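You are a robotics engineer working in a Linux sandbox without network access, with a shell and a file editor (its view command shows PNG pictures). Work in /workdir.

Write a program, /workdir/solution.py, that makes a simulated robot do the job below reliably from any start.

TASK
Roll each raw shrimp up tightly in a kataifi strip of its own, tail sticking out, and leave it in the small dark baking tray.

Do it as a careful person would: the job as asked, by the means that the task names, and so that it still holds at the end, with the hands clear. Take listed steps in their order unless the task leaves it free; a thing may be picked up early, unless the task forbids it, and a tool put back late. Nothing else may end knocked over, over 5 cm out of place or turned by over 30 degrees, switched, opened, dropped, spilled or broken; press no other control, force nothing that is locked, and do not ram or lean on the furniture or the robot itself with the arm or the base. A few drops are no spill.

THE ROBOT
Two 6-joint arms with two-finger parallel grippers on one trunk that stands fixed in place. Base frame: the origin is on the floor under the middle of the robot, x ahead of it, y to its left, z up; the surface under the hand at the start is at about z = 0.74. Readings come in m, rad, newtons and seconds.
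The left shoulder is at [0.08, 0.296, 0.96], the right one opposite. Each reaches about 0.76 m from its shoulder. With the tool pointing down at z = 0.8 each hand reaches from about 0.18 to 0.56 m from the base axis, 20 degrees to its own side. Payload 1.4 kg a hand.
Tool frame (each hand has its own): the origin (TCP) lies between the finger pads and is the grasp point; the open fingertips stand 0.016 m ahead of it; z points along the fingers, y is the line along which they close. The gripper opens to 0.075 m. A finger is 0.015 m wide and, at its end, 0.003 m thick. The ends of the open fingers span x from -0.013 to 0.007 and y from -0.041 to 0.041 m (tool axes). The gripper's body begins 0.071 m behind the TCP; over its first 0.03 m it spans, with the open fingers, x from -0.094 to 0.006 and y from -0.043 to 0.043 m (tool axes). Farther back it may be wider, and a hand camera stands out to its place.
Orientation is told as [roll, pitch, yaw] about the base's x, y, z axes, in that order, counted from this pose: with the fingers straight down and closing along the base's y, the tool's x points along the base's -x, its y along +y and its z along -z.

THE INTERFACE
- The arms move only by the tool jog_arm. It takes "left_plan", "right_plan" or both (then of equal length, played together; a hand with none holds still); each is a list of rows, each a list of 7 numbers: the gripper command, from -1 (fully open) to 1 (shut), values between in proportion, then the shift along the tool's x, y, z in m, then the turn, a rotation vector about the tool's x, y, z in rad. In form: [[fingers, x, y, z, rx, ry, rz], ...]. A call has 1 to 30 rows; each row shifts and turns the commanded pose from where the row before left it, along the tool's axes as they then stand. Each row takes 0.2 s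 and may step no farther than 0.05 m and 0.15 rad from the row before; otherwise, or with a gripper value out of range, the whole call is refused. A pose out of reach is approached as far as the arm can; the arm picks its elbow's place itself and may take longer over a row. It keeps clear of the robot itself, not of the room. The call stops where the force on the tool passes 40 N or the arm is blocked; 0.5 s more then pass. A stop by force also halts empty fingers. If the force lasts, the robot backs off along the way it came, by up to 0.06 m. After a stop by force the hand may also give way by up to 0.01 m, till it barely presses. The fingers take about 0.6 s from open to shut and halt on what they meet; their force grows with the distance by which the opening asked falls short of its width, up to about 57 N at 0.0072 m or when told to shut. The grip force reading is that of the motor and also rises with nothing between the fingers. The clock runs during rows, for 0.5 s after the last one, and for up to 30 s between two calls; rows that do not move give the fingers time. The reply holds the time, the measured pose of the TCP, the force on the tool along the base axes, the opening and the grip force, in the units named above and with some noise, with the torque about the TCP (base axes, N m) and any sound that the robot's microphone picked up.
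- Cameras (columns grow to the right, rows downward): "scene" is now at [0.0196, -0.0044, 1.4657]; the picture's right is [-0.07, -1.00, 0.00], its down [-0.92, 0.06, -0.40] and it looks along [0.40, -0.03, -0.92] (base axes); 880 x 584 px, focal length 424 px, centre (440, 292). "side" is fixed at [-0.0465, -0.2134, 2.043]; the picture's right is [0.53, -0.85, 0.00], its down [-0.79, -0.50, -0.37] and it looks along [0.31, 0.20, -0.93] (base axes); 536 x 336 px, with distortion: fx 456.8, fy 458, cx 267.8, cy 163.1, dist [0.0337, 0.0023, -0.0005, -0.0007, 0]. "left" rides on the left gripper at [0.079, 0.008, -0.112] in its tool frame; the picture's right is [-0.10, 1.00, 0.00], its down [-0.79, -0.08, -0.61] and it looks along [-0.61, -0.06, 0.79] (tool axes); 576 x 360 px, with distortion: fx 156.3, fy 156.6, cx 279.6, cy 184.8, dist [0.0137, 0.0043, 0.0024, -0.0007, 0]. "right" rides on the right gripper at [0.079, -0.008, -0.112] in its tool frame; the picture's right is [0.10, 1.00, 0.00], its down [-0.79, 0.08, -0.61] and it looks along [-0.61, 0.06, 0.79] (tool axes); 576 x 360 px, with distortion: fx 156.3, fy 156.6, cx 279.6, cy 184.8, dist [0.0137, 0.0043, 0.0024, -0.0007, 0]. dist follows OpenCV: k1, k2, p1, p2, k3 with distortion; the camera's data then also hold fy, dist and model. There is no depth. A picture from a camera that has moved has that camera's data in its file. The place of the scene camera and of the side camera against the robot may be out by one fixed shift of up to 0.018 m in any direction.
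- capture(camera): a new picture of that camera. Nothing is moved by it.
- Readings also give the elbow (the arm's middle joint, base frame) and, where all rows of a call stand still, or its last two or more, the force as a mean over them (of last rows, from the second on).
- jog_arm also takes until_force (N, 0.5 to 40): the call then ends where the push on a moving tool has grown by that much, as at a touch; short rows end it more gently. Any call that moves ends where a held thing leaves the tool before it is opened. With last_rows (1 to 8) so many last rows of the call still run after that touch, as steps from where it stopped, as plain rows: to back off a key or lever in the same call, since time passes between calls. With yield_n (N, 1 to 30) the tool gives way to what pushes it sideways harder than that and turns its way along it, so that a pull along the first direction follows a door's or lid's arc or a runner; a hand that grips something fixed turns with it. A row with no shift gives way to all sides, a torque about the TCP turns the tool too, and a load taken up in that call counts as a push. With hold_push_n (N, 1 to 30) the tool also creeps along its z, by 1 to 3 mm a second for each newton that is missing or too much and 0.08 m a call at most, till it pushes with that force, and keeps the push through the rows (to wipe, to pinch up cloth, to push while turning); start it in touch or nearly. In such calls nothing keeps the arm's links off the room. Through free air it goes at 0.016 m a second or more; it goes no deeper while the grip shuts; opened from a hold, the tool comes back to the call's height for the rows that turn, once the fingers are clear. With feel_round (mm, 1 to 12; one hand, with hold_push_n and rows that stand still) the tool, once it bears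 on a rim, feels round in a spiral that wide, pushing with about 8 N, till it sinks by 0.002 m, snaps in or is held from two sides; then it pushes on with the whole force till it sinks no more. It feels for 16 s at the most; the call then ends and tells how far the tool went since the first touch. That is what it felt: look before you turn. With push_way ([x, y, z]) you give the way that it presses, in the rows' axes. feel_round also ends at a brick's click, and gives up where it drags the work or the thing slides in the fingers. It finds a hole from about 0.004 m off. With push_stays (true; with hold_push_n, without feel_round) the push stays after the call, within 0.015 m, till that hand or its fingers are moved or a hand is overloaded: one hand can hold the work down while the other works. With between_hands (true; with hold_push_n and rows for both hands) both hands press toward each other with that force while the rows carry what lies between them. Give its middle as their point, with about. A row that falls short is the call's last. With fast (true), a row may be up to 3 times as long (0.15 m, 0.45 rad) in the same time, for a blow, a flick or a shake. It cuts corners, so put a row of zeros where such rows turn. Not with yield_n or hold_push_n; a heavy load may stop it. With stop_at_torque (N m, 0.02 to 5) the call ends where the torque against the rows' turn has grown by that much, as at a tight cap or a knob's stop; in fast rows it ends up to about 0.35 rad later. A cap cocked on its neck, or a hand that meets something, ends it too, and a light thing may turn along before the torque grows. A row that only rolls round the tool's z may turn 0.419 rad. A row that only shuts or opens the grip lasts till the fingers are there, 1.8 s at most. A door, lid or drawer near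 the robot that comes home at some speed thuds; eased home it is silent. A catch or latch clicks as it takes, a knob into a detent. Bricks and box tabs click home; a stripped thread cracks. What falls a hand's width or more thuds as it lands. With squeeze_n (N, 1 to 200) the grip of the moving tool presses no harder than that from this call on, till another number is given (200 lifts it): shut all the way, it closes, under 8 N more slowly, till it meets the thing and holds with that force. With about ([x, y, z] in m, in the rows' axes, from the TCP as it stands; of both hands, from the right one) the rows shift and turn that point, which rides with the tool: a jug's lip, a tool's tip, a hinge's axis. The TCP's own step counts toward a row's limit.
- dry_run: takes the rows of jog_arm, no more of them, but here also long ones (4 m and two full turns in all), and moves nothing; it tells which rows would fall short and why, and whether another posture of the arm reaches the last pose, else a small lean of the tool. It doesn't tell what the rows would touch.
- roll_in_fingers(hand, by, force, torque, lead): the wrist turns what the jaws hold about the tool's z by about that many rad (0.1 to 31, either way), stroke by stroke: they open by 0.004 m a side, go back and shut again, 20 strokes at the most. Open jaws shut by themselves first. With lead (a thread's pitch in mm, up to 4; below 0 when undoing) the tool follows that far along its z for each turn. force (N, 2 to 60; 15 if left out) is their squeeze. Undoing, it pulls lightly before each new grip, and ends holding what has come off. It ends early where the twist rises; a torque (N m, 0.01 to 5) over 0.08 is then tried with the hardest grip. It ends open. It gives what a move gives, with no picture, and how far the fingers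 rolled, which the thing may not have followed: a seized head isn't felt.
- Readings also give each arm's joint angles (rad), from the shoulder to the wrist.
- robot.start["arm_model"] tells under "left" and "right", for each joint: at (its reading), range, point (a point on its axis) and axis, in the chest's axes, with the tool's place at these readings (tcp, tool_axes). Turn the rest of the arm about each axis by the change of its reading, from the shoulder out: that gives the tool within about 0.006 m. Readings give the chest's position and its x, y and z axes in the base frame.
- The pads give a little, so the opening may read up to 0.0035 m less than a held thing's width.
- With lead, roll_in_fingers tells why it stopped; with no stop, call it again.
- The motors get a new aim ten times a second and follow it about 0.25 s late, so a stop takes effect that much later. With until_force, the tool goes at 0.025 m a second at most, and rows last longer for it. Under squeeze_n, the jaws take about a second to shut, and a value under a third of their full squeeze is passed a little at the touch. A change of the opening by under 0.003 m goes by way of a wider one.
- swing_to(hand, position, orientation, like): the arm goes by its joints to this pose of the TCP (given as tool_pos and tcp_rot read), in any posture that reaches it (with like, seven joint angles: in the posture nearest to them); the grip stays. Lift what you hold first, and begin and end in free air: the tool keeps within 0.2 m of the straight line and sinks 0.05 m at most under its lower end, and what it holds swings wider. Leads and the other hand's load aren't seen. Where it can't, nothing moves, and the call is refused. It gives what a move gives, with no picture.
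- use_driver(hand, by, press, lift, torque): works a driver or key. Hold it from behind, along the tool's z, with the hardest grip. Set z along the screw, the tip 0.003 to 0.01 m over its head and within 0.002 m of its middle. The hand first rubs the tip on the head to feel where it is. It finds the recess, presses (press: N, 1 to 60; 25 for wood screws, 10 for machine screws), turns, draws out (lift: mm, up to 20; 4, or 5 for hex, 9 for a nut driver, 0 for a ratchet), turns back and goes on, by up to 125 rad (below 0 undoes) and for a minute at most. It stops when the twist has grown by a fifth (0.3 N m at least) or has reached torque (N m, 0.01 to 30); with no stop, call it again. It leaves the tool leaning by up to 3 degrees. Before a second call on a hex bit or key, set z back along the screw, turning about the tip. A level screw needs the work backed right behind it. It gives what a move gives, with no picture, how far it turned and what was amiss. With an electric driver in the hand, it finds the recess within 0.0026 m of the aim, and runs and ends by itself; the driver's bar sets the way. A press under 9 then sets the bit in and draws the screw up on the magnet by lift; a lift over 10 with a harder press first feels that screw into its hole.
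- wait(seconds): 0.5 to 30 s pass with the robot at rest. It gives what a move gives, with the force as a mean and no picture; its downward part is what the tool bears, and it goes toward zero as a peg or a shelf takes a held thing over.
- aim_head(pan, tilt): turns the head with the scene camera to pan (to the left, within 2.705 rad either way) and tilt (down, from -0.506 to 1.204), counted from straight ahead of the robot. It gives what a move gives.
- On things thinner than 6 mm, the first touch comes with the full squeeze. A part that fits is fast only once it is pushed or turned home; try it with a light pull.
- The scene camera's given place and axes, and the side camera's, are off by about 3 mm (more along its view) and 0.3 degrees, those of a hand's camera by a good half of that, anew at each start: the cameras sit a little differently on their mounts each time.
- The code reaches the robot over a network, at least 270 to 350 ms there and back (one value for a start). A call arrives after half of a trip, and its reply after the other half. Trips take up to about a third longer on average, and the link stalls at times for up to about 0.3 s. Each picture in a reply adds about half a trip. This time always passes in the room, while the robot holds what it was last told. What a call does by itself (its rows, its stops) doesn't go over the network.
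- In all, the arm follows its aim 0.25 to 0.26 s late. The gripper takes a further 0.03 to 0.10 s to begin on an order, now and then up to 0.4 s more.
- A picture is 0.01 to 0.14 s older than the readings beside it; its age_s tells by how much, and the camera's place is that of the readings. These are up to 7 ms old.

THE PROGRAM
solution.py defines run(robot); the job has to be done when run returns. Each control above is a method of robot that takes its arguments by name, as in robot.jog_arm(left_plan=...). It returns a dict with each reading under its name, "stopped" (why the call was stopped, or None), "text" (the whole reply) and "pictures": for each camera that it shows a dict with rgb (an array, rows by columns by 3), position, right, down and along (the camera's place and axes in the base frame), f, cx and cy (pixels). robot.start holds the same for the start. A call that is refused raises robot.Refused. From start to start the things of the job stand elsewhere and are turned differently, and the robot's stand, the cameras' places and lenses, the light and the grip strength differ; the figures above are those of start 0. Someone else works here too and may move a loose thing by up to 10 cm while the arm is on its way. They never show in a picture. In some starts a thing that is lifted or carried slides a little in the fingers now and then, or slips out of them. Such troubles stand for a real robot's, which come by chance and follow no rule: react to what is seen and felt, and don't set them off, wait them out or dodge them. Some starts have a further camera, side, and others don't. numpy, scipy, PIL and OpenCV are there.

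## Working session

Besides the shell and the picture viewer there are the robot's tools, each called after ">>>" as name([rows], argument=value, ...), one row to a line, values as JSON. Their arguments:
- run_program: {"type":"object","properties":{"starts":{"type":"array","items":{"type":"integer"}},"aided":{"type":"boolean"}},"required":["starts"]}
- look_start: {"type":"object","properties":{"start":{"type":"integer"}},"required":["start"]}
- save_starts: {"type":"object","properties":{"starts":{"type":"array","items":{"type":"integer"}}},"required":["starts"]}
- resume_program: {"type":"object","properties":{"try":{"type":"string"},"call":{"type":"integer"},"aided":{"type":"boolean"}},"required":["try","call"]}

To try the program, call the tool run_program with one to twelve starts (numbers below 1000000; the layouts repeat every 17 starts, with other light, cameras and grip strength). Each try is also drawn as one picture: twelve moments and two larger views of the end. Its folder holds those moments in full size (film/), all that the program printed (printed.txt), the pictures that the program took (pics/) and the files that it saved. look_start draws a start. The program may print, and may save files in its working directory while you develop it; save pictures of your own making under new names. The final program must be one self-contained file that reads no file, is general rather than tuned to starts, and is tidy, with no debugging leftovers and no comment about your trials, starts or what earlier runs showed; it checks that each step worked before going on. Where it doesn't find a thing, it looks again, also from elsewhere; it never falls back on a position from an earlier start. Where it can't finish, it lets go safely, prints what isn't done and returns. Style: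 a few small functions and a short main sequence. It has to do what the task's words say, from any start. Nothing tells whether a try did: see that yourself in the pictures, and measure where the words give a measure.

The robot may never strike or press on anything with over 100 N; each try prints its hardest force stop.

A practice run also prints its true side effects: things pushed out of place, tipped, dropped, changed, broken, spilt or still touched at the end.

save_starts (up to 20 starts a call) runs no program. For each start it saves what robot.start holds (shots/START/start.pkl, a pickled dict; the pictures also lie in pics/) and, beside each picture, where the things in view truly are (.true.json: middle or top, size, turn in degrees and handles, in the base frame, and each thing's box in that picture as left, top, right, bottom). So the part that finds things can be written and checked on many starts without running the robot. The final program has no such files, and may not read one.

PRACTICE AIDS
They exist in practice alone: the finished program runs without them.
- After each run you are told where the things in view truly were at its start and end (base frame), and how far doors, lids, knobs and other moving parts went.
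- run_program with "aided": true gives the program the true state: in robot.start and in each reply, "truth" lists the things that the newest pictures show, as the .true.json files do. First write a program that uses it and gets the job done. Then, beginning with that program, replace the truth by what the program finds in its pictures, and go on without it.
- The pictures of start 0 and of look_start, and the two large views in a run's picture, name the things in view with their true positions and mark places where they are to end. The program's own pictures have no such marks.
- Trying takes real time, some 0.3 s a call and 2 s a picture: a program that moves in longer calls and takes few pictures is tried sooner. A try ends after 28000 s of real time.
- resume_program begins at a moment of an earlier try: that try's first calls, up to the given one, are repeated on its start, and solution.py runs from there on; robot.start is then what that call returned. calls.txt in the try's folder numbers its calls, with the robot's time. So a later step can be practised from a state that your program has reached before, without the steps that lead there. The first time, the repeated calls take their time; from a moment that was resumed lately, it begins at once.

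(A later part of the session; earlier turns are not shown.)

```bash
cd /workdir/dev; sed -n 1,330p p3_roll.py
```

```text
# ---------------------------------------------------------------- getting ready

class Lane(Frame):
    """A line on the board or in the tray along which a roll runs."""

    def hand(self, arm, along=0.0, up=0.0, tilt=0.0, depth=0.0, across=0.0, lean=LEANS[0]):
        """Pose of a hand that closes along the lane, tilted forward, with its fingertips depth past the point."""
        sense = 1 if np.sin(self.yaw + arm.side * np.pi / 4) > 0 else -1
        point = self.at(along - depth * np.sin(tilt), across, up - depth * np.cos(tilt))
        return pose(point, wrapped(self.yaw - sense * np.pi / 2), sense * tilt, lean)

    def back_finger(self, arm, along, up, tilt, opening, lean=LEANS[0]):
        """The same, told by the tip of the finger that trails."""
        return self.hand(arm, along + opening / 2 * np.cos(tilt), up - opening / 2 * np.sin(tilt), tilt, lean=lean)


class Bench:
    """Both arms, the head camera, and the board as it was last seen."""

    def __init__(self, robot):
        self.robot, self.board = robot, None
        self.left, self.right = Arm(robot, "left"), Arm(robot, "right")

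    def park(self, *arms):
        """Lift these hands and put them aside, out of the head camera's view of the work."""
        for arm in arms:
            beside = arm.side * self.board.point[1] + 0.34 if self.board else 0
            aside = pose([0.31, arm.side * max(0.30, beside), 0.98], 0)
            if arm.place[2] < BOARD_Z + 0.05:
                arm.move(raised(arm.place, 0.04), free=True)
            if not np.allclose(arm.place, aside, atol=0.02):
                arm.travel(aside)

    def other(self, arm):
        return self.right if arm is self.left else self.left

    def survey(self, find, trouble):
        """What find makes of a picture of the whole counter; the head turns for further looks if need be."""
        self.park(self.right, self.left)
        for pan, tilt in HEAD_TURNS:
            self.robot.aim_head(pan=pan, tilt=tilt)
            view = View(self.robot.capture(camera="scene")["pictures"]["scene"])
            board = find_board(view)
            self.board = board or self.board
            if found := board and find(view, board):
                return found
        raise Stuck(trouble)


def need(found, trouble):
    if found is None:
        raise Stuck(trouble)
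    return found


def calibrate(arm, board, strips):
    """Learn the arm's errors from close views of the board's outline and a touch on it. False if too little fits."""
    arm.error[:], arm.sightings, fitting = 0, [], 0
    for up, tilt, least in ((0.11, 0, 0), (0.05, 20, 15), (0.05, -35, 0), (0.04, 0, 0)):
        for lean in rad(np.arange(least, 40, 5)):
            point = board.at(0, arm.side * (0.135 - 0.076 * np.cos(lean) - 0.128 * np.sin(lean)))
            point[0] = max(board.point[0] - 0.115, np.clip(board.point[0], 0.30, 0.36)) - 0.1 * np.sin(rad(min(tilt, 0)))
            place = Lane(point, board.yaw).hand(arm, 0, up, rad(tilt), lean=lean)
            if arm.reaches(place):
                arm.travel(place, 0.02)
                fitting += arm.learn_from(arm.look(), board)
                break
    arm.white = strip_white(arm.sightings[0][1], strips)
    spot = Lane(board.at(np.clip(0.37 - board.point[0], -0.09, 0.04)), board.yaw).hand(arm)
    spot[5] = need(arm.least_lean(spot), "the board is out of reach")
    arm.move(raised(spot, 0.04), free=True)
    too_high = arm.feel(spot) - BOARD_Z
    arm.error[8] -= too_high
    arm.place[2] -= too_high
    note('cal', arm.name, fitting, np.degrees(arm.error[:6]).round(1), (arm.error[6:9] * 1000).round(1), 'high %.1f' % (1000 * too_high), arm.white.round(2)) #DBG
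    return fitting > 200 and abs(too_high) < 0.012


def get_ready(bench):
    """Find the strips and calibrate both arms on the board. Returns a lane on each strip, the right one first."""
    def both_strips(view, board):
        return strips if len(strips := find_strips(view, board)) == 2 else None

    strips = bench.survey(both_strips, "the two strips are not to be seen")
    for _ in range(3):
        board, good = bench.board, True
        for arm in (bench.left, bench.right):
            good &= calibrate(arm, board, strips)
            bench.park(arm)
        strips = bench.survey(both_strips, "the two strips are not to be seen")
        if good and np.abs(board_corners(board) - board_corners(bench.board)).max() < 0.006:
            break
    else:
        raise Stuck("the hands' cameras do not agree with the board")
    lanes = [Lane(strip.at(-STRIP_LENGTH / 2), strip.yaw) for strip in strips]
    if not all(plan_fold(bench, lane, 0.005) for lane in lanes):
        lanes = [Lane(strip.at(STRIP_LENGTH / 2), strip.yaw + np.pi) for strip in strips]
    return sorted(lanes, key=lambda lane: lane.point[1])


# ---------------------------------------------------------------- laying a shrimp on its strip

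def on_board(point):
    return point[2] > BOARD_Z - 0.005


def grasp_pose(arm, shrimp, leans):
    """The most upright pose across this shrimp that the arm reaches, or None."""
    choices = [(flip, tilt, lean) for flip in (0, np.pi) for tilt in rad(np.arange(-40, 41, 10)) for lean in leans]
    for flip, tilt, lean in sorted(choices, key=lambda choice: 1.5 * abs(choice[1]) + abs(choice[2] - LEANS[0])):
        place = pose(shrimp.point, wrapped(shrimp.yaw + flip), tilt, lean)
        if arm.reaches(place, raised(place, 0.07)):
            return place


def pick_shrimp(arm, shrimp, leans, swing, opening):
    """Look closely at the shrimp and lift it. Returns the hand's lean and the shrimp's heading against it, or None."""
    for _ in range(4):
        if (place := grasp_pose(arm, shrimp, leans)) is None:
            return None
        arm.travel(raised(place, 0.06), OPEN)
        expected, shrimp = shrimp, find_shrimp(arm.look(), shrimp, swing)
        if shrimp is None:
            return None
        if np.linalg.norm(expected.local(shrimp.point)[:2]) < 0.015 and np.cos(shrimp.yaw - expected.yaw) > 0.9:
            break
    if (place := grasp_pose(arm, shrimp, leans)) is None:
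        return None
    arm.move(raised(place, 0.035), opening=opening, free=True)
    if on_board(place):
        place[2] = BOARD_Z + STRIP_THICK / 2
        arm.move(raised(place, arm.corner(place) + 0.015), free=True)
    else:
        place[2] = arm.feel(place)
    note('pick', arm.name, np.degrees(place[3:]).round(), 'floor %.1f' % (1000 * (place[2] - shrimp.point[2])), end=' ') #DBG
    if place[2] < shrimp.point[2] + 0.013:
        arm.move(raised(place, max(GRIP_HEIGHT, arm.corner(place) + 0.002)), step=0.005)
        arm.grip(0, GENTLE)
        note('z%.1f w%.1f' % (1000 * (arm.true_place(arm.joints)[2] - place[2]), 1000 * arm.width), end=' ') #DBG
    arm.move(raised(place, 0.07), step=0.015)
    note('w%.1f' % (1000 * arm.width)) #DBG
    by_the_tail = arm.width < 0.0185
    return (place[5], shrimp.yaw - place[3] + np.pi * by_the_tail) if arm.holds() else None


def put_shrimp(arm, place):
    """Let the held shrimp go just over the surface under this pose. False if it was lost on the way."""
    place = raised(place, GRIP_HEIGHT + 0.0035)
    arm.travel(raised(place, 0.045))
    if not arm.holds():
        return False
    arm.move(raised(place, 0.012), free=True)
    arm.move(place, step=0.004)
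    tell_put(arm, place) #DBG
    let_go(arm, raised(place, 0.025), raised(place, 0.05), opening=OPEN)
    tell_put(arm, place, '\n') #DBG
    return True


def let_go(arm, *places, opening):
    """Open a little, draw the fingers off what they held, then open wide on the way to the last pose."""
    narrow = arm.width + 0.008
    arm.grip(narrow)
    arm.move(*places, opening=[narrow, opening], step=[0.008, 0.02], swing=0.14, free=True)


def spare_spot(arm, layer, board, lean):
    """A pose on bare wood in which one arm can leave a shrimp for the other, or for another grip."""
    for across in (0.0, 0.115):
        for along in np.arange(-0.06, 0.07, 0.02):
            place = pose(board.at(along, across), board.yaw, 0, lean)
            if place[0] > 0.33 and arm.reaches(place) and layer.least_lean(place):
                return place
    raise Stuck("no spot on the board is within reach")


def overhang_of(board, lane):
    return -board.local(lane.point)[0] - BOARD_SIZE[0] / 2


def well_laid(lane, shrimp):
    along, across, _ = lane.local(shrimp.point)
    return abs(along - V('flap', FLAP)) < 0.005 and abs(across) < 0.007 and abs(np.cos(shrimp.yaw - lane.yaw)) < 0.14


def lay_shrimp(bench, lane, shrimp=None):
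    """Lay a shrimp across the strip, a flap's length from its end. Returns the lane and the shrimp as they then lie."""
    def across_strip(arm, lean):
        place = lane.hand(arm, V('flap', FLAP), STRIP_THICK, lean=lean)
        return place if arm.reaches(place, raised(place, 0.06)) else None

    missed = []
    for attempt in range(12):
        layer, least = need(next(((arm, lean) for lean in LEANS[:5] for arm in (bench.left, bench.right)
                                  if across_strip(arm, lean) is not None), None), "the strip is out of reach")
        swing = 45 if shrimp else 90
        if shrimp is None:
            shrimps = bench.survey(find_bare_shrimps, "no shrimp is to be seen")
            shrimp = max(shrimps, key=lambda one: one[0] + 0.15 * on_board(one[1].point)
                         - 0.06 * sum(np.linalg.norm(one[1].point - spot) < 0.03 for spot in missed))[1]
        arm, leans = (layer, LEANS[LEANS >= least]) if on_board(shrimp.point) else (bench.left, ANY_LEANS)
        bench.park(bench.other(arm))
        missed.append(shrimp.point)
        grip, shrimp = pick_shrimp(arm, shrimp, leans, swing, (0.038, 0.032)[attempt % 2]), None
        if grip is None:
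            continue
        (lean, twist), place = grip, across_strip(arm, grip[0])
        if not (on_strip := place is not None):
            place = spare_spot(arm, layer, bench.board, lean)
        if arm.place[0] > place[0]:        # come back first, clear of what stands behind the board
            arm.move(np.r_[place[0], arm.place[1:]], step=0.03, free=True)
        if not put_shrimp(arm, place):
            continue
        view = arm.look()
        shrimp = find_shrimp(view, Frame(place[:3], place[3] + twist), 45)
        if on_strip:
            lane = find_end(view, lane) or lane
            tell(arm, lane, 'laid %s' % (shrimp and (lane.local(shrimp.point)[:2] * 1000).round())) #DBG
            if shrimp and well_laid(lane, shrimp):
                return lane, shrimp
    raise Stuck("the shrimp will not lie across its strip")


# ---------------------------------------------------------------- folding the flap over it

def scoop_end(arm, lane, edge, tilt, lean):
    """Pinch the end that overhangs the board from below, this far along it, and bend it up. Returns where it is held."""
    opening = 0.02 / np.sin(-tilt)
    finger = partial(lane.back_finger, arm, tilt=tilt, lean=lean)
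    arm.move(finger(-0.007, 0.01, opening=opening), opening=opening, free=True)
    arm.move(*[finger(along, up, opening=opening) for along, up in ((-0.007, -0.008), (edge, -0.008), (edge, 0.005))], step=0.004)
    widths = np.linspace(opening, PINCH, 8)
    arm.move(*[finger(edge, 0.005 + 0.1 * (opening - width), opening=width) for width in widths], opening=widths)
    arm.move(lane.hand(arm, edge + 0.002, 0.007, rad(V('hook', 5)), lean=lean), swing=0.1, thin=True)
    return edge


def pinch_end(arm, lane, press, tilt, lean):
    """Pinch up the end that lies flat on the board. Returns how far along the strip it is held."""
    opening = 0.022
    finger = partial(lane.back_finger, arm, tilt=tilt, lean=lean)
    arm.move(finger(-0.008, 0.02, opening=opening), opening=opening, free=True)
    floor = arm.feel(finger(-0.008, 0.0, opening=opening)) - lane.point[2] - press
    note('pinch floor %.1f' % (1000 * floor)) #DBG
    widths = np.linspace(opening, PINCH, 7)
    arm.move(*[finger(0.014 - width, floor + 0.0075 * np.sin(lean), opening=width) for width in widths], opening=widths)
    return 0.011


def flap_path(arm, lane, held, last_tilt, along, lean, slant=0.0):
    """Poses that carry the pinched end up over the shrimp, which lies this far along the strip, and at this slant.

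    They end before the strip would be creased outward at the fingertips."""
    radius, path = SHRIMP_RADIUS + STRIP_THICK / 2, []
    angles = np.linspace(rad(25), np.clip(rad(100) + last_tilt, rad(115), rad(135)), 11)
    for angle, tilt in zip(angles, np.r_[PINCH_TILT, np.linspace(PINCH_TILT, last_tilt, 10)]):
        free = along - held - radius * angle - 0.002
        ahead = along - radius * np.sin(angle) - free * np.cos(angle)
        path.append(lane.hand(arm, ahead, radius * (1 - np.cos(angle)) + free * np.sin(angle) + 0.003,
                              tilt, 0, slant * (ahead - held), lean))
    return path


def wipe_path(arm, roll, tilt, lean):
    """Poses in which the trailing finger strokes the flap down the shrimp's front, with the openings WIPE_OPENINGS."""
    path = ((0.014, 0.032), (0.017, 0.021), (0.0175, 0.011), (0.024, 0.018), (0.024, 0.04))
    tilts = min(tilt, rad(25)), *[min(tilt, rad(10))] * 4
    return [roll.back_finger(arm, *point, tilt, opening, lean) for point, tilt, opening in zip(path, tilts, WIPE_OPENINGS)]


def plan_fold(bench, lane, margin=0.0):
    """The arm, first and last tilt, and lean with which the strip's end is best taken and folded over, or None."""
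    firsts = rad([-40, -35, -30]) if overhang_of(bench.board, lane) > 0.008 else [PINCH_TILT]
    starts = [(arm, first, lean) for first, lean, arm in product(firsts, np.sort(LEANS)[1:], (bench.right, bench.left))
              if arm.reaches(lane.hand(arm, 0.005 - margin, 0, first, lean=lean), lane.hand(arm, 0.01, 0.05, first, lean=lean))]
    roll = Lane(lane.at(FLAP), lane.yaw)
    plans = [(arm, first, last, lean) for arm, first, lean in starts for last in rad(np.arange(40, -11, -10))]
    return next(((arm, first, last, lean) for arm, first, last, lean in sorted(plans, key=lambda plan: plan[1] - plan[2] + 1.2 * plan[3])
                 if arm.reaches(*flap_path(arm, lane, 0.01, last, FLAP, lean)[::-3], *wipe_path(arm, roll, last, lean)[:3])), None)


def fold_flap(bench, lane, shrimp):
    """Fold the strip's end over the shrimp. Returns a lane that starts under the shrimp, or None if that has moved."""
    arm, tilt, last, lean = need(plan_fold(bench, lane) or plan_fold(bench, lane, -0.01), "the strip's end is out of reach")
    bench.park(bench.other(arm))
    along, slant = lane.local(shrimp.point)[0], wrapped(shrimp.yaw - lane.yaw - np.pi / 2, np.pi)
    for attempt in range(5):
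        arm.travel(lane.hand(arm, 0.01, 0.05, tilt, lean=lean), OPEN)
        lane = need(arm.seek(find_end, lane), "the strip's end is not to be seen")
        seen = arm.seek(find_shrimp, shrimp, 30)
        note('again', seen and (shrimp.local(seen.point)[:2] * 1000).round(), seen and np.degrees(wrapped(seen.yaw - shrimp.yaw)).round()) #DBG
        if seen is None or np.linalg.norm(shrimp.local(seen.point)[:2]) > 0.02 or np.cos(seen.yaw - shrimp.yaw) < 0.97:
            return None
        overhang = overhang_of(bench.board, lane)
        if tilt < PINCH_TILT:
            held = scoop_end(arm, lane, min(overhang - 0.005, V('edge', 0.011) + 0.002 * attempt), tilt, lean)
        else:
            held = pinch_end(arm, lane, 0.0007 * attempt, tilt, lean)
        tell(arm, lane, 'held %s %d %d over%.0f W%.1f' % (arm.name, np.degrees(tilt), np.degrees(lean), 1000 * overhang, 1000 * arm.width)) #DBG
        if arm.width < PINCH + 0.0003:
            arm.move(raised(arm.place, 0.03), opening=0.02)
            continue
        arm.move(*flap_path(arm, lane, held, last, along, lean, slant), step=0.008, swing=0.1, thin=True)
        tell(arm, lane, 'wrapped %d W%.1f' % (np.degrees(last), 1000 * arm.width)) #DBG
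        arm.grip(0.012)
        roll = Lane(lane.at(along), lane.yaw + slant)
        arm.move(*wipe_path(arm, roll, last, lean), opening=WIPE_OPENINGS, step=0.005, swing=0.1)
        arm.move(roll.hand(arm, 0, 0.06, lean=lean), opening=OPEN, swing=0.12, free=True)
        tell(arm, lane, 'folded') #DBG
        side_view(arm, roll, 'fold') #DBG
        seen = arm.seek(find_roll, roll, FOLD_RADIUS)
        if seen and roll.local(seen.point)[0] > -0.025:
            return seen
    raise Stuck("the strip's end cannot be folded over the shrimp")


# ---------------------------------------------------------------- carrying and winding

def pinch_sleeve(hand, arm, tilt):
    """Push the slack out of the fold from behind, then close on the shrimp in it. Returns the roll's radius, or None."""
    def finger(along, up, opening):
        return hand(along + opening / 2 * np.cos(tilt), up - opening / 2 * np.sin(tilt), tilt)

    low = max(FOLD_RADIUS - V('depth', CARRY_DEPTH) + FOLD_RADIUS * np.sin(tilt), 0.003)
    arm.move(finger(-0.024, 0.045, 0.056), opening=0.056, free=True)
    arm.move(finger(-0.024, low + 0.006, 0.056), finger(-0.022, low, 0.056), finger(-0.011, low, 0.048), finger(-0.011, low, 0.033),
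             opening=[0.056, 0.056, 0.048, 0.033], step=[0.008, 0.003, 0.003, 0.003])
    return arm.width / 2 + 0.001 if arm.grip(0, GENTLE) > 0.02 else None
```

```bash
cd /workdir/dev; sed -n 330,600p p3_roll.py
```

```text
    return arm.width / 2 + 0.001 if arm.grip(0, GENTLE) > 0.02 else None


def carry_legs(arm, roll, goal, along, aside, tilts, lean):
    """Poses that lift a roll till its loose end hangs, that begin to lay this end out, and that bring the roll down."""
    start, end = partial(roll.hand, arm, lean=lean), partial(goal.hand, arm, lean=lean)
    loose = STRIP_LENGTH - FLAP
    return ([start(-0.035, 0, tilts[0]), start(-0.035, 0.06, tilts[0]), start(0.02, 0.05, tilts[0]), start(0.03, loose + 0.025, tilts[0])],
            [end(along + loose + 0.03, loose + 0.04, tilts[1], across=aside)],
            [end(along + 0.055, 0.045, tilts[2], across=aside / 4), end(along + 0.014, 0.025, tilts[2]), end(along, 0.013, tilts[2])])


def plan_carry(arm, roll, goal, along, last_tilts):
    """The tilts for the three legs and the lean with which the arm can carry this roll, or None."""
    for lean in LEANS:
        tilts = [next((tilt for tilt in rad(choices) if arm.reaches(*carry_legs(arm, roll, goal, along, 0, [tilt] * 3, lean)[leg])), None)
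                 for leg, choices in enumerate((V("pinch", [-15, -10, -5]), [0, -20, 20, -35], last_tilts))]
        if None not in tilts:
            return tilts, lean


def carry_roll(arm, roll, goal, along, tail_side, last_tilts):
    """Take the folded shrimp by its sleeve and set it down so far along the goal lane, with its loose end laid out."""
    goal, aside = Lane(goal.at(across=tail_side * TAILWARD), goal.yaw), tail_side * V('aside', 0.01)
    tilts, lean = need(plan_carry(arm, roll, goal, along, last_tilts), "the roll cannot be carried within reach")
    behind = carry_legs(arm, roll, goal, along, aside, tilts, lean)[0][0]
    arm.travel(raised(behind, 0.06), 0.004)
    roll.point[2] = arm.feel(behind)
    note('carry', arm.name, np.degrees([*tilts, lean]).round(), 'floor %.1f' % (1000 * (roll.point[2] - BOARD_Z))) #DBG
    arm.move(raised(behind, 0.045))
    for _ in range(4):
        arm.move(roll.hand(arm, 0, 0.06, tilts[0], lean=lean), opening=OPEN, free=True)
        roll = need(arm.seek(find_roll, roll, FOLD_RADIUS), "the folded shrimp is not to be seen")
        roll.point = roll.at(across=tail_side * TAILWARD)
        lifting, hanging, laying = carry_legs(arm, roll, goal, along, aside, tilts, lean)
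        radius = pinch_sleeve(partial(roll.hand, arm, lean=lean), arm, tilts[0])
        tell(arm, roll, 'pinched') #DBG
        if radius and arm.move(*lifting[2:]) and arm.holds():
            break
        arm.grip(0.04)
    else:
        raise Stuck("the folded shrimp cannot be lifted")
    arm.travel(*hanging)
    arm.move(*laying[:2], free=True, step=[0.014, 0.01])
    tell(arm, goal, 'over') #DBG
    if not arm.holds():
        raise Stuck("the folded shrimp slipped out of the fingers")
    hand = partial(goal.hand, arm, tilt=tilts[2], lean=lean)
    up = radius + V('drop', 0.009)
    arm.move(hand(along + 0.004, up + 0.004, depth=CARRY_DEPTH), hand(along, up, depth=CARRY_DEPTH), step=0.004)
    tell(arm, goal, 'down') #DBG
    let_go(arm, hand(along, up, depth=-0.018), hand(along, radius, depth=-0.035), opening=0.06)
    tell(arm, goal, 'left') #DBG
    side_view(arm, Lane(goal.at(along), goal.yaw), 'left') #DBG


def hand_over(bench, roll, wall, tail_side):
    """Turn the roll with the left hand so that it lies across the board, where the right one can take it to the wall."""
    left, right, board = bench.left, bench.right, bench.board
    yaw, tilts = wrapped(roll.yaw + np.pi / 2), [-10, 5, 20]
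    goals = [Lane(board.at(max(-0.06, 0.33 - board.point[0])) - back * heading(yaw), yaw) for back in (0.02, 0.05, 0.08, -0.01, -0.04)]

    def strain(goal):
        plans = plan_carry(left, roll, goal, 0.0, tilts), plan_carry(right, goal, wall, FOLD_RADIUS, SETTING_TILTS)
        return np.inf if None in plans else sum(max(lean, LEANS[0]) for _, lean in plans) - plans[1][0][2]

    goal = min(goals, key=strain)
    bench.park(right)
    carry_roll(left, roll, goal, 0.0, tail_side, tilts)
    bench.park(left)
    return goal


def wall_lane(tray, yaw, middle):
    """The lane that leaves a side wall of the tray with about this heading and has the tray's middle so far across."""
    yaw = tray.yaw + np.pi / 2 * np.sign(np.sin(yaw - tray.yaw))
    return Lane(Frame(tray.point, yaw).at(-TRAY_INSIDE[1] / 2, -middle), yaw)


def choose_wall(bench, yaw, tail_side, end):
    """A lane from the side wall of the tray that suits the right hand's hold on a roll with this heading, near one end."""
    tray = bench.survey(find_tray, "the tray is not to be seen")
    sense = np.sign(np.sin(yaw - Lane(tray.point, yaw).hand(bench.right)[3]))
    room = TRAY_INSIDE[0] / 2 - 0.012 - (GRIP_TO_TAIL if tail_side * end * sense < 0 else GRIP_TO_HEAD + 0.009)
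    middle = sense * max(end * room, NEAREST_LANE - tray.point[0])
    return wall_lane(tray, sense * np.pi / 2, middle), middle


def measure_wall(arm, wall, middle):
    """The lane from the wall as it is seen and felt from close by, or None if the tray is not there."""
    lean = need(arm.least_lean(wall.hand(arm, 0.04), wall.hand(arm, 0.04, 0.06)), "the tray is out of reach")
    arm.travel(wall.hand(arm, FOLD_RADIUS, FOLD_RADIUS, LOOK_TILT, -0.06, lean=lean), 0.06)
    if (wall := arm.seek(find_wall, wall, middle)) is None:
        return None
    spot = wall.hand(arm, 0.04, lean=lean)
    arm.move(raised(spot, 0.04), opening=0.004, swing=0.12, free=True)
    wall.point[2] = arm.feel(spot)
    note('tray floor %.1f' % (1000 * (wall.point[2] - TRAY_FLOOR_Z))) #DBG
    arm.move(raised(spot, 0.03), wall.hand(arm, FOLD_RADIUS, FOLD_RADIUS, LOOK_TILT, -0.035, lean=lean), opening=0.06, free=True)
    wall = find_wall(arm.look(), wall, middle) or wall
    arm.move(raised(arm.place, 0.03))
    return wall


def ride_over(arm, roll, radius, first, press, lean):
    """Roll forward under the leading fingertip, from this angle off the top, till both fingers can close on the roll.

    Returns how far the roll has run."""
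    angles = np.linspace(first, np.pi / 2 + FIRST_TILT, 9)
    runs = radius * (angles - first)
    outs = radius + np.interp(angles, [max(first, 0) + rad(20), angles[-1]], [-press, 0.0035])
    widths = np.maximum(2 * radius * np.sin(angles - FIRST_TILT) + 0.004, 0.012)

    def finger(angle, run, out, width):
        return roll.back_finger(arm, run + out * np.sin(angle), radius + out * np.cos(angle), FIRST_TILT, -width - 0.003, lean)

    arm.move(raised(finger(first, 0, radius + 0.006, widths[0]), 0.012), opening=widths[0], swing=0.14, free=True)
    arm.move(finger(first, 0, radius + 0.004, widths[0]), *map(finger, angles, runs, outs, widths), opening=[widths[0], *widths], step=0.005)
    return runs[-1]


def stroke(arm, wall, roll, radius, length, press, lean):
    """Roll the roll forward by about this length and bring it back to the wall. Returns its radius as the fingers felt it."""
    turning = length / (radius + 0.002) - np.pi / 2
    first = np.clip(LAST_TILT - turning, rad(V('first', -20)), rad(30))
    last = np.clip(turning + first, rad(20), LAST_TILT)
    hand, across = partial(roll.hand, arm, lean=lean), wall.local(roll.point)[1]
    back = partial(wall.hand, arm, across=across - np.clip(0.3 * across, -0.004, 0.004), lean=lean)
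    run = ride_over(arm, roll, radius, first, press, lean)
    tell(arm, roll, '  rode %.0f' % (1000 * run)) #DBG
    if arm.grip(0, GENTLE) < 0.02:
        note('MISSED %.0f' % (1000 * arm.width)) #DBG
        let_go(arm, hand(run, radius, FIRST_TILT, -0.022), back(radius, radius, LOOK_TILT, -0.035), opening=0.06)
        return radius
    radius, tilts = arm.width / 2 + 0.001, np.linspace(FIRST_TILT, last, 8)
    rolling = [hand(run + radius * (tilt - FIRST_TILT), radius + up, tilt, -0.001) for tilt, up in zip(tilts, np.linspace(0, 0.002, 8))]
    along = radius + V('gap', WALL_GAP)
    arm.move(*rolling[1:], raised(rolling[-1], 0.004), back(along, radius + 0.006, last, -0.001), back(along, radius + 0.0015, last, -0.001),
             step=0.006, swing=0.2)
    tell(arm, wall, '  back') #DBG
    let_go(arm, back(along, radius, last, -0.022), back(along, radius, LOOK_TILT, -0.035), opening=0.06)
    return radius


def look_in_tray(bench, wall, middle, across, radius, lean):
    """The lane from the wall and the roll as they now lie. The roll is sought at the wall first, then farther out."""
    arm = bench.right
    for _ in range(3):
        for along, back in ((radius, 0.035), (0.05, 0.055), (0.09, 0.055), (radius, 0.065)):
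            arm.move(wall.hand(arm, along, radius, LOOK_TILT, -back, across, lean), opening=0.06, free=True)
            view = arm.look()
            if (seen := find_wall(view, wall, middle)) is None:
                continue
            Lane.moved = wall.local(seen.point)[0] #DBG
            wall = Lane(seen.point, wall.yaw + 0.5 * (seen.yaw - wall.yaw))
            if roll := find_roll(view, Lane(wall.at(along, across), wall.yaw), radius):
                return wall, roll
        floor, across = wall.point[2], 0.0
        wall = wall_lane(bench.survey(find_tray, "the tray is not to be seen"), wall.yaw, middle)
        wall.point[2] = floor
        arm.travel(wall.hand(arm, 0.04, 0.07, LOOK_TILT, lean=lean))
    raise Stuck("the roll is not to be seen in the tray")


def wind(bench, wall, middle, radius=FOLD_RADIUS, before=STRIP_LENGTH):
    """Roll forward and draw back to the wall, which keeps the roll from unwinding, until no strip is left.

    Returns the wall's lane as it was last seen."""
    arm, across, idle = bench.right, 0.0, 0
    lean = need(arm.least_lean(wall.hand(arm, 0.0, 0.02, FIRST_TILT), wall.hand(arm, 0.015, 0.013, LAST_TILT),
                               wall.hand(arm, 0.06, 0.013, LAST_TILT), leans=np.sort(LEANS)), "the tray is out of reach")
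    note('lean %.0f' % np.degrees(lean)) #DBG
    for _ in range(V('cycles', 20)):
        wall, roll = look_in_tray(bench, wall, middle, across, radius, lean)
        tell_cycle(arm, wall, roll, Lane.moved, radius) #DBG
        if roll.loose < (0.025 if before > 0.033 else 0.033):
            return wall
        before, idle = roll.loose, (idle + 1 if roll.loose > before - 0.006 else 0)
        along, across, _ = wall.local(roll.point)
        roll = Lane(wall.at(max(along + 0.003, radius), across), wall.yaw)
        radius = stroke(arm, wall, roll, radius, before - 0.008 + 0.008 * idle, 0.003 + 0.001 * min(idle, 2), lean)
    raise Stuck("the strip does not wind up")


def roll_up(bench, lane, second):
    """Lay a shrimp on this strip, fold the strip over it, carry both to the tray and wind the rest of the strip on."""
    for _ in range(4):
        lane, shrimp = lay_shrimp(bench, lane)
        if roll := fold_flap(bench, lane, shrimp):
            break
    else:
        raise Stuck("the shrimp does not stay on its strip")
    tail_side = -np.sign(np.sin(shrimp.yaw - lane.yaw))
    for _ in range(3):
        wall, middle = choose_wall(bench, roll.yaw + second * np.pi / 2, tail_side, 1 if second else -1)
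        if wall := measure_wall(bench.right, wall, middle):
            break
    else:
        raise Stuck("the tray is not to be seen from close by")
    if second:
        roll = hand_over(bench, roll, wall, tail_side)
    carry_roll(bench.right, roll, wall, FOLD_RADIUS - 0.001, tail_side, SETTING_TILTS)
    wall = wind(bench, wall, middle)
    end_view(bench.right, wall) #DBG
    return wall, middle


def check_roll(bench, wall, middle):
    """Look at a finished roll once more, and wind it up again if it has come open."""
    arm = bench.right
    arm.move(raised(arm.place, 0.04), free=True)
    lean = need(arm.least_lean(wall.hand(arm, 0.04, 0.06)), "the tray is out of reach")
    arm.travel(wall.hand(arm, 0.04, 0.07, LOOK_TILT, lean=lean))
    note('check') #DBG
    wind(bench, wall, middle, ROLL_RADIUS, 0.0)


def main(robot):
    bench, finished = Bench(robot), []

    def attempt(what, step, *arguments):
        try:
            return step(*arguments)
        except Stuck as reason:
            print(f"Not done: {what}, since {reason}")
            note("STUCK", reason) #DBG
            for arm in (bench.right, bench.left):
                arm.grip(0.05)

    for second, lane in enumerate(attempt("both rolls", get_ready, bench) or []):
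        if second not in V('rolls', (0, 1)): continue #DBG
        finished.append(attempt(f"roll {second + 1}", roll_up, bench, lane, second))
    if len(finished) == 2 and finished[0]:
        attempt("roll 1", check_roll, bench, *finished[0])
    bench.park(bench.right, bench.left)
    bench.survey(find_tray, '') #DBG
```

```bash
cd /workdir/dev; cat dbg.py v3.py stub.py b.sh ed.py; cat brief.py folds.py fin.py
```

```text
import pickle, builtins, os, re
np.set_printoptions(precision=4, suppress=True, linewidth=200)
_LOG=open('log.txt','w'); _N=[0]
def note(*a,**k): builtins.print(*a,file=_LOG,**k); _LOG.flush()
def start_no():
    m=re.search(r'start(\d+)',os.getcwd()); return int(m.group(1)) if m else None
VAR={}
def V(name,default): return VAR.get(name,default)
class Spy:
    def __init__(s,r): s.r=r; s.start=r.start; s.Refused=r.Refused; s.truth=r.start.get('truth'); s.t=0; s.fake=getattr(r,'is_fake',None) is True if type(r).__name__=='Fake' else False
    def __getattr__(s,n):
        def f(**k):
            rep=getattr(s.r,n)(**k)
            if rep.get('truth') is not None: s.truth=rep['truth']
            s.t=rep.get('time_s',s.t); return rep
        return f
def things(robot,name):
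    t=robot.truth or []; t=t['things'] if isinstance(t,dict) else t
    return [x for x in t if name in x['name'] and ('centre' in x or 'top' in x)]
def run(robot):
    try: SPY[0]=Spy(robot); main(SPY[0])
    except Exception:
        import traceback; note(traceback.format_exc()); builtins.print('EXC')
def keep(robot,tag,view,near=None,got=None,**more):
    if robot.fake: return
    _N[0]+=1; d=dict(view.__dict__); d['rgb']=view.rgb.astype(np.uint8)
    pickle.dump(dict(view=d,truth=robot.truth,near=near and (near.point,near.yaw),got=got,t=robot.t,**more),open('d%03d_%s.pkl'%(_N[0],tag),'wb'))
def grip_point(t): return np.array(t['centre'])+0.021*heading(rad(t['yaw']))
def strip_ends(t): c=np.array(t['own_corners']); return np.array([c[:2].mean(0),c[2:].mean(0)])
WAY=[1]
def roll_now(robot,ln):
    t=min(things(robot,'raw'),key=lambda t:np.linalg.norm(grip_point(t)-ln.at(0.03))); c=grip_point(t)
    k=min((strip_ends(s)[::WAY[0]] for s in things(robot,'strip')),key=lambda k:np.linalg.norm(k[0]-c))
    return ln.local(c),wrapped(rad(t['yaw'])-ln.yaw),t['tilt'],ln.local(k)
def tell(a,ln,tag):
    if a.robot.fake or not a.robot.truth: return note(tag)
    tip=ln.local(a.true_place(a.joints)[:3])*1000
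    try: c,y,t,k=roll_now(a.robot,ln)
    except Exception: return note(tag,'?')
    c=c*1000; k=k*1000; d=k[0]-c
    note('%s w%.0f tip%.0f,%.0f s%.0f,%.0f,%.0f y%d a%.0f r%.0f o%.0f L%.0f,%.0f,%.0f'%(tag,a.width*1000,tip[0],tip[2],*c,np.degrees(wrapped(y-np.pi/2,np.pi)),np.degrees(np.arctan2(-d[0],-d[2]))%360,np.hypot(d[0],d[2]),d[1],k[1,0]-c[0],k[1,1]-c[1],k[1,2]))
def tell_cycle(a,wall,roll,moved,radius):
    s=wall.local(roll.point)*1000; head='c w%+.0f s%.0f,%.0f l%.0f r%.1f'%(1000*moved,s[0],s[1],1000*roll.loose,1000*radius)
    if a.robot.fake or not a.robot.truth: return note(head)
    try:
        t=min(things(a.robot,'raw'),key=lambda t:np.linalg.norm(grip_point(t)-roll.point)); h=heading(rad(t['yaw'])); c=grip_point(t)
        k=min((strip_ends(s)[::WAY[0]] for s in things(a.robot,'strip')),key=lambda k:np.linalg.norm(k[0]-c)); d=(k[0]-c)@wall.axes; e=(k[1]-c)@wall.axes
        tr=things(a.robot,'tray')[0]; tray=Frame(tr.get('centre',tr.get('top')),wrapped(rad(tr['yaw']+90),np.pi))
        note(head,'T g%.0f z%.0f a%.0f L%.0f,%.0f i%.0f o%.0f y%.0f'%(85-1000*abs(tray.local(c)[1]),1000*(c[2]-0.744),np.degrees(np.arctan2(-d[0],-d[2]))%360,1000*e[0],1000*(k[1,2]-0.744),1000*(k[0]-c)@h,1000*(k[1]-c)@h,np.degrees(np.arcsin(h@wall.axes[:,0]))))
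    except Exception as x: note(head,'?')
def pic(a,tag,at):
    v=a.look(); _N[0]+=1; c=v.pixels(at).round().astype(int); im=v.rgb[max(0,c[1]-45):c[1]+45,c[0]-50:c[0]+50]
    if a.robot.fake or not im.size: return
    im=cv2.resize(im,(300,270),interpolation=cv2.INTER_CUBIC).clip(0,255).astype(np.uint8)
    cv2.putText(im,'%s %s'%(start_no(),tag),(3,14),0,0.5,(0,255,0)); cv2.imwrite('snap%03d.png'%_N[0],im[...,::-1])
def end_view(a,wall):
    a.move(raised(a.place,0.01)); lean=a.least_lean(wall.hand(a,0.015,0.05),leans=rad([35,30,25,20,10]))
    if lean:
        a.move(wall.hand(a,0.015,0.05,lean=lean),opening=0.07,free=True); pic(a,'end',wall.at(0.015,0,0.015))
    note('t%.0f'%a.robot.t)
_feel=Arm.feel
Arm.feel=lambda a,p: (a.move(p),p[2])[1] if a.robot.fake else _feel(a,p)
SPY=[None]
def _dump(tag,f):
    def g(view,*a,**k):
        r=f(view,*a,**k); near=a[0] if a else None
        keep(SPY[0],tag,view,near,None,way=WAY[0],args=[x for x in a[1:]],arm='',found=(r.point,r.yaw) if isinstance(r,Frame) else None)
        if r is None: note('NONE',tag,_N[0])
        return r
    return g
find_shrimp=_dump('shrimp',find_shrimp); find_end=_dump('end',find_end); find_roll=_dump('roll',find_roll); find_wall=_dump('wall',find_wall); find_board=_dump('scene',find_board)
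_ready=get_ready
def get_ready(b):
    l=_ready(b); WAY[0]=1 if np.cos(l[0].yaw)>0 else -1; note('way',WAY[0],'t%.0f'%b.robot.t); return l
def tell_put(a,place,end=' | '):
    if a.robot.fake or not a.robot.truth: return
    try:
        tip=a.true_place(a.joints)[:3]; t=min(things(a.robot,'raw'),key=lambda t:np.linalg.norm(grip_point(t)-tip)); c=grip_point(t)
        k=min((strip_ends(s) for s in things(a.robot,'strip')),key=lambda k:np.linalg.norm(k.mean(0)-tip))
        note('z%.1f F%.0f s%.0f,%.0f,%.1f n%.0f'%(1000*(tip[2]-place[2]),a.reply[a.name+'_wrist_force'][2],*(1000*(c-tip)[:2]),1000*(c[2]-0.762),1000*np.linalg.norm(k[1]-k[0])),end=end)
    except Exception: note('?',end=end)
def side_view(a,ln,tag):
    if not V('views',0): return
    here,op=a.place,a.opening; lean=a.least_lean(ln.hand(a,0.0,0.06),leans=rad([45,40,35,30,25,20]))
    if lean:
        a.move(raised(here,0.015),ln.hand(a,0.0,0.06,lean=lean),opening=0.075,swing=0.14); pic(a,tag,ln.at(0,0,0.015)); a.move(raised(here,0.015),here,opening=op,swing=0.14)
_CL=open('calls.log','w'); _play=Arm.play
def _logged(a,rows,**o):
    ok=_play(a,rows,**o); p=a.true_place(a.joints)
    builtins.print('%.1f %s n%d'%(a.robot.t,a.name[0],len(rows)),(p[:3]*1000).round(1),np.degrees(p[3:]).round(),'q',np.degrees(a.joints).round(),'F',np.round(a.reply[a.name+'_wrist_force']),'w%.1f'%(1000*a.width),*[((grip_point(t)-p[:3])*1000).round() for t in things(a.robot,'raw') if np.linalg.norm(grip_point(t)-p[:3])<0.13],'' if ok else 'STOP',file=_CL); _CL.flush(); return ok
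Arm.play=_logged
_move=Arm.move
def _checked(a,*places,**k):
    ok=_move(a,*places,**k)
    if ok:
        d=a.true_place(a.goal)-places[-1]; d[3]=wrapped(d[3])
        if np.linalg.norm(d[:3])>0.002 or np.abs(d[3:]).max()>0.06: note('FAR %s'%a.name[0],(d[:3]*1000).round(),np.degrees(d[3:]).round())
    return ok
Arm.move=_checked
_i=(start_no() or 0); VAR.update(cycles=10); note(VAR)
def find_board(view):
    bd=things(SPY[0],'board')[0]; return Frame([*bd['centre'][:2],BOARD_Z],wrapped(rad(bd['yaw']+90),np.pi))
def find_strips(view,board):
    return [Frame([*k.mean(0)[:2],BOARD_Z],np.arctan2(*(k[1]-k[0])[1::-1])) for k in {tuple(strip_ends(s).mean(0).round(2)):strip_ends(s) for s in things(SPY[0],'strip')}.values()]
def find_tray(view,board):
    t=things(SPY[0],'tray')[0]; return Frame([*t.get('centre',t.get('top'))[:2],TRAY_FLOOR_Z],wrapped(rad(t['yaw']+90),np.pi))
_used=[]
def find_bare_shrimps(view,board):
    c=sorted(things(SPY[0],'raw'),key=lambda t:t['centre'][0])[len(_used)%2:]; _used.append(1)
    return [(0.7,Frame([*grip_point(t)[:2],COUNTER_Z+0.003],rad(t['yaw']))) for t in c]
def find_shrimp(view,near,swing): return near
def find_end(view,lane): return lane
def find_roll(view,near,radius):
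    r=Lane(near.point,near.yaw); _N[0]+=1; r.loose=0.05*(_N[0]%3); r.aside=0; return r
def find_wall(view,wall,middle): return wall
def strip_white(view,strips): return np.zeros(3)
Arm.learn_from=lambda a,v,b: (a.sightings.append((a.joints,v)),100)[1]
_cal=calibrate
def calibrate(arm,board,strips):
    r=_cal(arm,board,strips); g=np.random.default_rng(int(board.point[0]*1e4)+arm.side+int(os.environ.get('SEED',0)))
    if os.environ.get('SEED'): arm.error[3:6]=rad(g.choice([-6,6],3)); arm.error[6:8]=g.normal(0,0.004,2)
    return r
cd /workdir/dev; cat p0_head.py p1_arm.py $(ls p2_*.py 2>/dev/null) p3_roll.py dbg.py $(echo $1 | tr , ' ') > ../solution.py; shift; [ -n "$1" ] && python3 fake.py "$@"
def sub(f,a,b):
    p=open(f).read(); assert p.count(a)==1,(f,a,p.count(a)); open(f,'w').write(p.replace(a,b))
def between(f,a,b,new):
    p=open(f).read(); i=p.index(a); j=p.index(b,i+1) if b else len(p); open(f,'w').write(p[:i]+new+p[j:])
import re,sys,glob,numpy as np
def slack(L,A): return 230-L-np.interp(A,[0,360,720,1080],[0,72,157,255])
for run in sorted(glob.glob('/workdir/runs/'+sys.argv[1]+'_start'+(sys.argv[2] if sys.argv[2:] else '*'))):
    out=[]; A=None; L0=None
    for l in open(run+'/log.txt'):
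        if l.startswith('{'): out.append(re.sub(r"[{}' ]|rolls.: \(0,\),|, .cycles.*","",l.strip()))
        m=re.search(r'^(wrapped|opened|folded|pinched|over|left).* w(\d+) tip(-?\d+),(-?\d+) s(-?\d+),(-?\d+),(-?\d+) y(-?\d+) a(\d+) r(\d+) o(-?\d+) L(-?\d+)',l)
        if m: out.append('%s%s a%s r%s L%s'%(m[1][:2],m[2] if m[1]=='pinched' else '',m[9],m[10],m[12])); A=int(m[9]); L0=int(m[12])
        m=re.search(r'^c w(\S+) s(-?\d+),(-?\d+) l(-?\d+).* r(\S+) T g(\d+) z(\d+) a(\d+) L(-?\d+),(-?\d+) i(-?\d+) o(-?\d+) y(-?\d+)',l)
        if m and A is not None:
            a,L=int(m[8]),int(m[9]); A=A+((a-A+60)%360-60); out.append('[%s%s L%d/%s g%s k%.0f o%s]'%('w'+m[1]+' ' if abs(int(m[1]))>3 else '',A,L,m[4],m[6],slack(L,A),m[12]))
        elif l.startswith('c '): out.append('['+l.strip()+']')
        if re.match(r'STUCK|MISSED|NONE|STOP|Trace',l): out.append(re.sub(r'stopped in row|\(\w+ hand\):|; the comm.*','',l.strip())[:60])
        if l.startswith('pick'): out.append('p' if not l.strip().endswith('w0.0') else 'p0(%s)'%l.split()[-2])
    print(run.split('start')[-1],' '.join(out))
import sys,glob,re
rows=[]
for run in sys.argv[1:]:
    for d in glob.glob(f'/workdir/runs/{run}_start*'):
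        L=open(d+'/log.txt').read().split('\n'); cur=None
        for l in L:
            g=lambda l:re.search(r'a(\d+) r(\d+) o(-?\d+) L(-?\d+)',l)
            if l.startswith('held'):
                m=re.match(r'held (\w)\w+ (-?\d+) (-?\d+) over(-?\d+) W([\d.]+) w\d+ tip(-?\d+),(-?\d+) s(-?\d+)',l)
                if m: cur=[d.split('/')[-1].replace('start',''),'%s %3s/%2s ov%s tip%s s%s L%s'%(m[1],m[2],m[3],max(int(m[4]),0),m[6],m[8],g(l)[4])]; rows.append(cur)
            elif cur and l.startswith('wrapped') and g(l): cur.append('last%s a%s r%s L%s'%(l.split()[1],*g(l).group(1,2,4)))
            elif cur and l.startswith(('folded','pinched')) and g(l): cur.append(l[:1]+' %s/%s/%s'%g(l).group(1,2,4))
            elif cur and l.startswith('c w'):
                m=re.search(r'z(\d+) a(\d+) L(-?\d+)',l)
                if m: cur.append('W z%s a%s k%.0f'%(m[1],m[2],230-int(m[3])-int(m[2])/57.3*11.5))
                cur=None
for r in sorted(rows,key=lambda r:(r[1][2:5],r[2].split()[0] if len(r)>2 else '')): print(' | '.join(r))
from ds import *
for run in sorted(glob.glob('/workdir/runs/%s_start*'%sys.argv[1])):
    f=sorted(glob.glob(run+'/d*_scene.pkl'))[-1]; d=load(f); o=[]
    for s in th(d,'strip'):
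        c=np.array(s['corners']); 
        if s['lies_open']<0.4: o.append('%dx%d h%d %d%%'%(1000*np.ptp(c[:,0]),1000*np.ptp(c[:,1]),1000*(s['top_z']-0.744),100*s['lies_open']))
    print(run.split('start')[-1],o,end='; ')
```

View /workdir/start0/pics/000_scene.png

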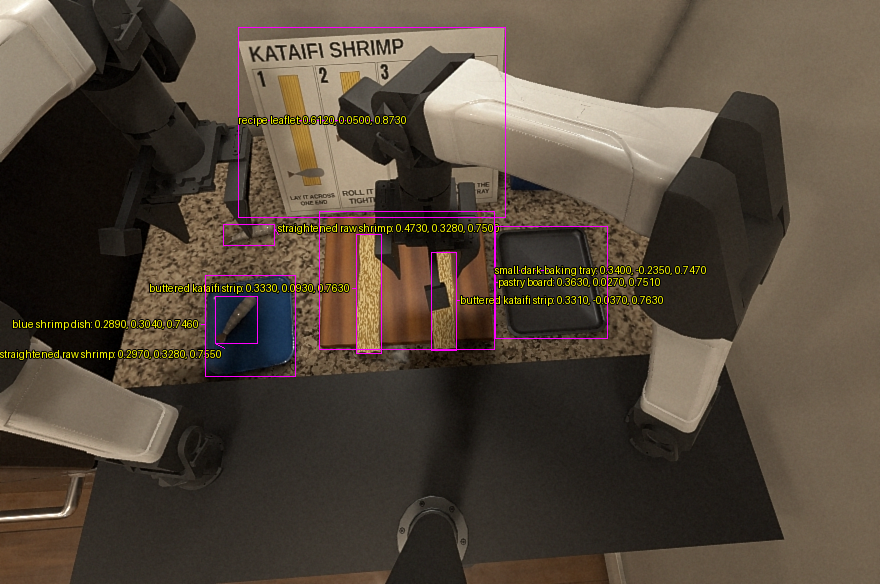

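```bash
cd /workdir/dev; cat fake.py; cat ds.py; ls ../shots | tr '\n' ' '; ls
```

```text
"""kinematic stand-in for the robot: catches slips of the pen before a real run"""
import pickle,sys,json,glob,os,numpy as np
from scipy.spatial.transform import Rotation as Rot
sys.path.insert(0,'/workdir/dev'); from lib0 import Kin,rot,rv,rpy_of
class Fake:
    is_fake=True
    class Refused(Exception): pass
    def __init__(s,n):
        s.start=pickle.load(open(f'/workdir/shots/{n}/start.pkl','rb')); T={}
        for f in glob.glob(f'/workdir/shots/{n}/pics/*.true.json'):
            for t in json.load(open(f))['things']: T[(t['name'],tuple(t.get('centre',t.get('top'))))]=t
        s.start['truth']=list(T.values()); s.st=dict(s.start); s.t=0; s.bad=[]
        s.K={h:Kin(s.start['arm_model'][h],np.array(s.start['chest position'])) for h in('left','right')}
        s.c={h:(np.array(s.start[h+'_tool_pos']),rot(s.start[h+'_tcp_rot'])) for h in s.K}
    def jog_arm(s,left_plan=None,right_plan=None,**kw):
        for h,pl in(('left',left_plan),('right',right_plan)):
            if pl is None: continue
            assert 1<=len(pl)<=30; p,R=s.c[h]; q=s.st[h+'_joint angles']
            for r in pl:
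                assert -1<=r[0]<=1 and np.linalg.norm(r[1:4])<=(0.15 if kw.get("fast") else 0.05) and np.linalg.norm(r[4:])<=0.15,r
                p=p+R@r[1:4]; R=R@rv(r[4:]); q,e=s.K[h].ik(p,R,q)
                if e>1e-3: s.bad.append((h,np.round(p,2).tolist(),round(e*1000)))
            s.c[h]=p,R; s.st.update({h+'_joint angles':list(q),h+'_tool_pos':list(p),h+'_tcp_rot':list(rpy_of(R)),h+'_width':max(0.025 if r[0]==1 else 0.002,(1-r[0])/2*0.075)}); s.t+=0.2*len(pl)+0.8
        s.st.update({h+'_wrist_force':[0,0,20*(s.c[h][0][2]<0.778)] for h in s.c}); s.st['time_s']=s.t; s.st['text']=''; return dict(s.st)
    def capture(s,camera):
        c=dict(s.start['pictures'][camera])
        if camera in s.c:
            p0,R0=np.array(s.start[camera+'_tool_pos']),rot(s.start[camera+'_tcp_rot']); p,R=s.c[camera]; Q=R@R0.T
            c['position']=p+Q@(c['position']-p0)
            for k in('right','down','along'): c[k]=Q@c[k]
        return {'pictures':{camera:c},'truth':s.start['truth'],'text':'','stopped':None}
    def aim_head(s,**k): return dict(s.st)
    def wait(s,**k): return dict(s.st)
if __name__=='__main__':
    os.makedirs('/tmp/f',exist_ok=True); os.chdir('/tmp/f')
    for n in sys.argv[1:]:
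        g={}; exec(open('/workdir/solution.py').read(),g); r=Fake(int(n)); g['run'](r); print("==",n,"time",round(r.t),"|".join(l.strip() for l in open("log.txt") if any(k in l for k in ("FAR","way","wrapped","held","carry","STUCK","Error","File"))).replace(" floor","").replace("  "," ")[:600].replace(' 0.0','').replace(' w20.0','').replace('.','').replace('pick','p').replace('carry','c').replace('right','R').replace('left','L'),len(r.bad) or '',max(r.bad,key=lambda b:b[2],default=''))
import pickle,glob,sys,numpy as np,cv2
G={}
def code(*files):
    src=''.join(open('/workdir/dev/'+f).read() for f in files); src='\n'.join(l for l in src.split('\n') if '#DBG' not in l or '#DBG2' in l); exec(src,G); return G
code('p0_head.py','p1_arm.py','p2_see.py','p3_roll.py'); globals().update({k:v for k,v in G.items() if not k.startswith('__')})
np.set_printoptions(precision=1,suppress=True,linewidth=200)
def load(f):
    d=pickle.load(open(f,'rb')); v=View.__new__(View); v.__dict__.update(d['view']); v.rgb=v.rgb.astype(np.float32); d['v']=v; d['name']=f.split('/')[-2].replace('_start','.')[1:]+'.'+f.split('/')[-1][1:4].lstrip('0')
    if d['near']: d['near']=Lane(*d['near'])
    t=d['truth'] or []; d['T']=t['things'] if isinstance(t,dict) else t; return d
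def th(d,name): return [x for x in d['T'] if name in x['name'] and ('centre' in x or 'top' in x)]
def files(pat,tag): return sorted(glob.glob(f'/workdir/runs/{pat}/d*_{tag}.pkl'))
def label(im,t):
    im=np.ascontiguousarray(np.clip(im,0,255).astype(np.uint8)); cv2.putText(im,t,(2,11),0,0.38,(0,255,0)); return im
def sheet(ims,cols,out='/workdir/v/a.png'):
    h,w=max(i.shape[0] for i in ims),max(i.shape[1] for i in ims); rows=-(-len(ims)//cols); S=np.zeros((rows*h,cols*w,3),np.uint8)
    for k,i in enumerate(ims): S[k//cols*h:k//cols*h+i.shape[0],k%cols*w:k%cols*w+i.shape[1]]=i
    cv2.imwrite(out,S[...,::-1])
def lane_pic(d,along=(-0.04,0.07),across=(-0.05,0.05),up=0.013,cell=0.0006,gain=1.3):
    n=d['near']; return label(d['v'].colours(grid(Frame(n.at(up=up),n.yaw),along,across,cell)).transpose(1,0,2)[::-1]*gain,d['name'])
def grip_point(t): return np.array(t['centre'])+0.021*heading(rad(t['yaw']))
def ends(t): c=np.array(t['own_corners']); return np.array([c[:2].mean(0),c[2:].mean(0)])
def true_board(d):
    b=th(d,'board'); return Frame([*b[0]['centre'][:2],BOARD_Z],wrapped(rad(b[0]['yaw']+90),np.pi)) if b else None
_W={}
def white_for(f,arm):
    key=(f.rsplit('/',1)[0],arm)
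    if key not in _W:
        ws=[]
        for g in sorted(glob.glob(key[0]+'/d*_*.pkl')):
            if 'scene' in g: continue
            d=load(g)
            if d['arm']==arm and (g.endswith('end.pkl') or g.endswith('roll.pkl')) and d['near'].point[2]>0.755:
                c=d['v'].colours(grid(d['near'],(0.09,0.14) if g.endswith('end.pkl') else (0.03,0.07),(-0.008,0.008),0.002)).reshape(-1,3); ws.append(np.median(tint_of(c),0)-STRIP_TINT)
            if len(ws)>=8: break
        _W[key]=np.median(sorted(ws,key=lambda w:abs(w[0]-0.21)+abs(w[1]-0.3)+0.2*abs(w[2]-4.45))[:2],0) if ws else np.array([0.21,0.29,4.5])
    return _W[key]
def loadw(f):
    d=load(f)
    if not hasattr(d['v'],'white') or not np.any(d['v'].white): d['v'].white=white_for(f,d['arm'])
    return d
0 1 10 11 12 13 14 15 16 2 3 4 5 6 7 8 9 an1.py
an2.py
an3.py
an4.py
an5.py
b.sh
brief.py
cal1.py
cal2.py
cal3.py
cal4.py
cal5.py
cam.py
common.py
dbg.py
drift.py
drift2.py
ds.py
ed.py
empty.py
fake.py
fin.py
fit.py
flip.py
flip2.py
folds.py
helix.py
inc.py
lay.py
lg.sh
lib0.py
mont.py
moved.py
old
old2
old3
old4
old5
old6
over.py
p0_head.py
p1_arm.py
p2_see.py
p3_roll.py
probe.py
reach.py
reach2.py
reach3.py
see.sh
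show.py
shr.py
snaps.py
stub.py
t1.py
t_hand.py
t_loose.py
t_pose.py
t_sc2.py
t_scene.py
t_shr.py
t_shr2.py
t_shr3.py
t_wall.py
t_wall2.py
t_wall3.py
tab.py
top.py
v1.py
v2.py
v3.py
variant.txt
wallerr.py
wallpic.py
x1.py
x2.py
```

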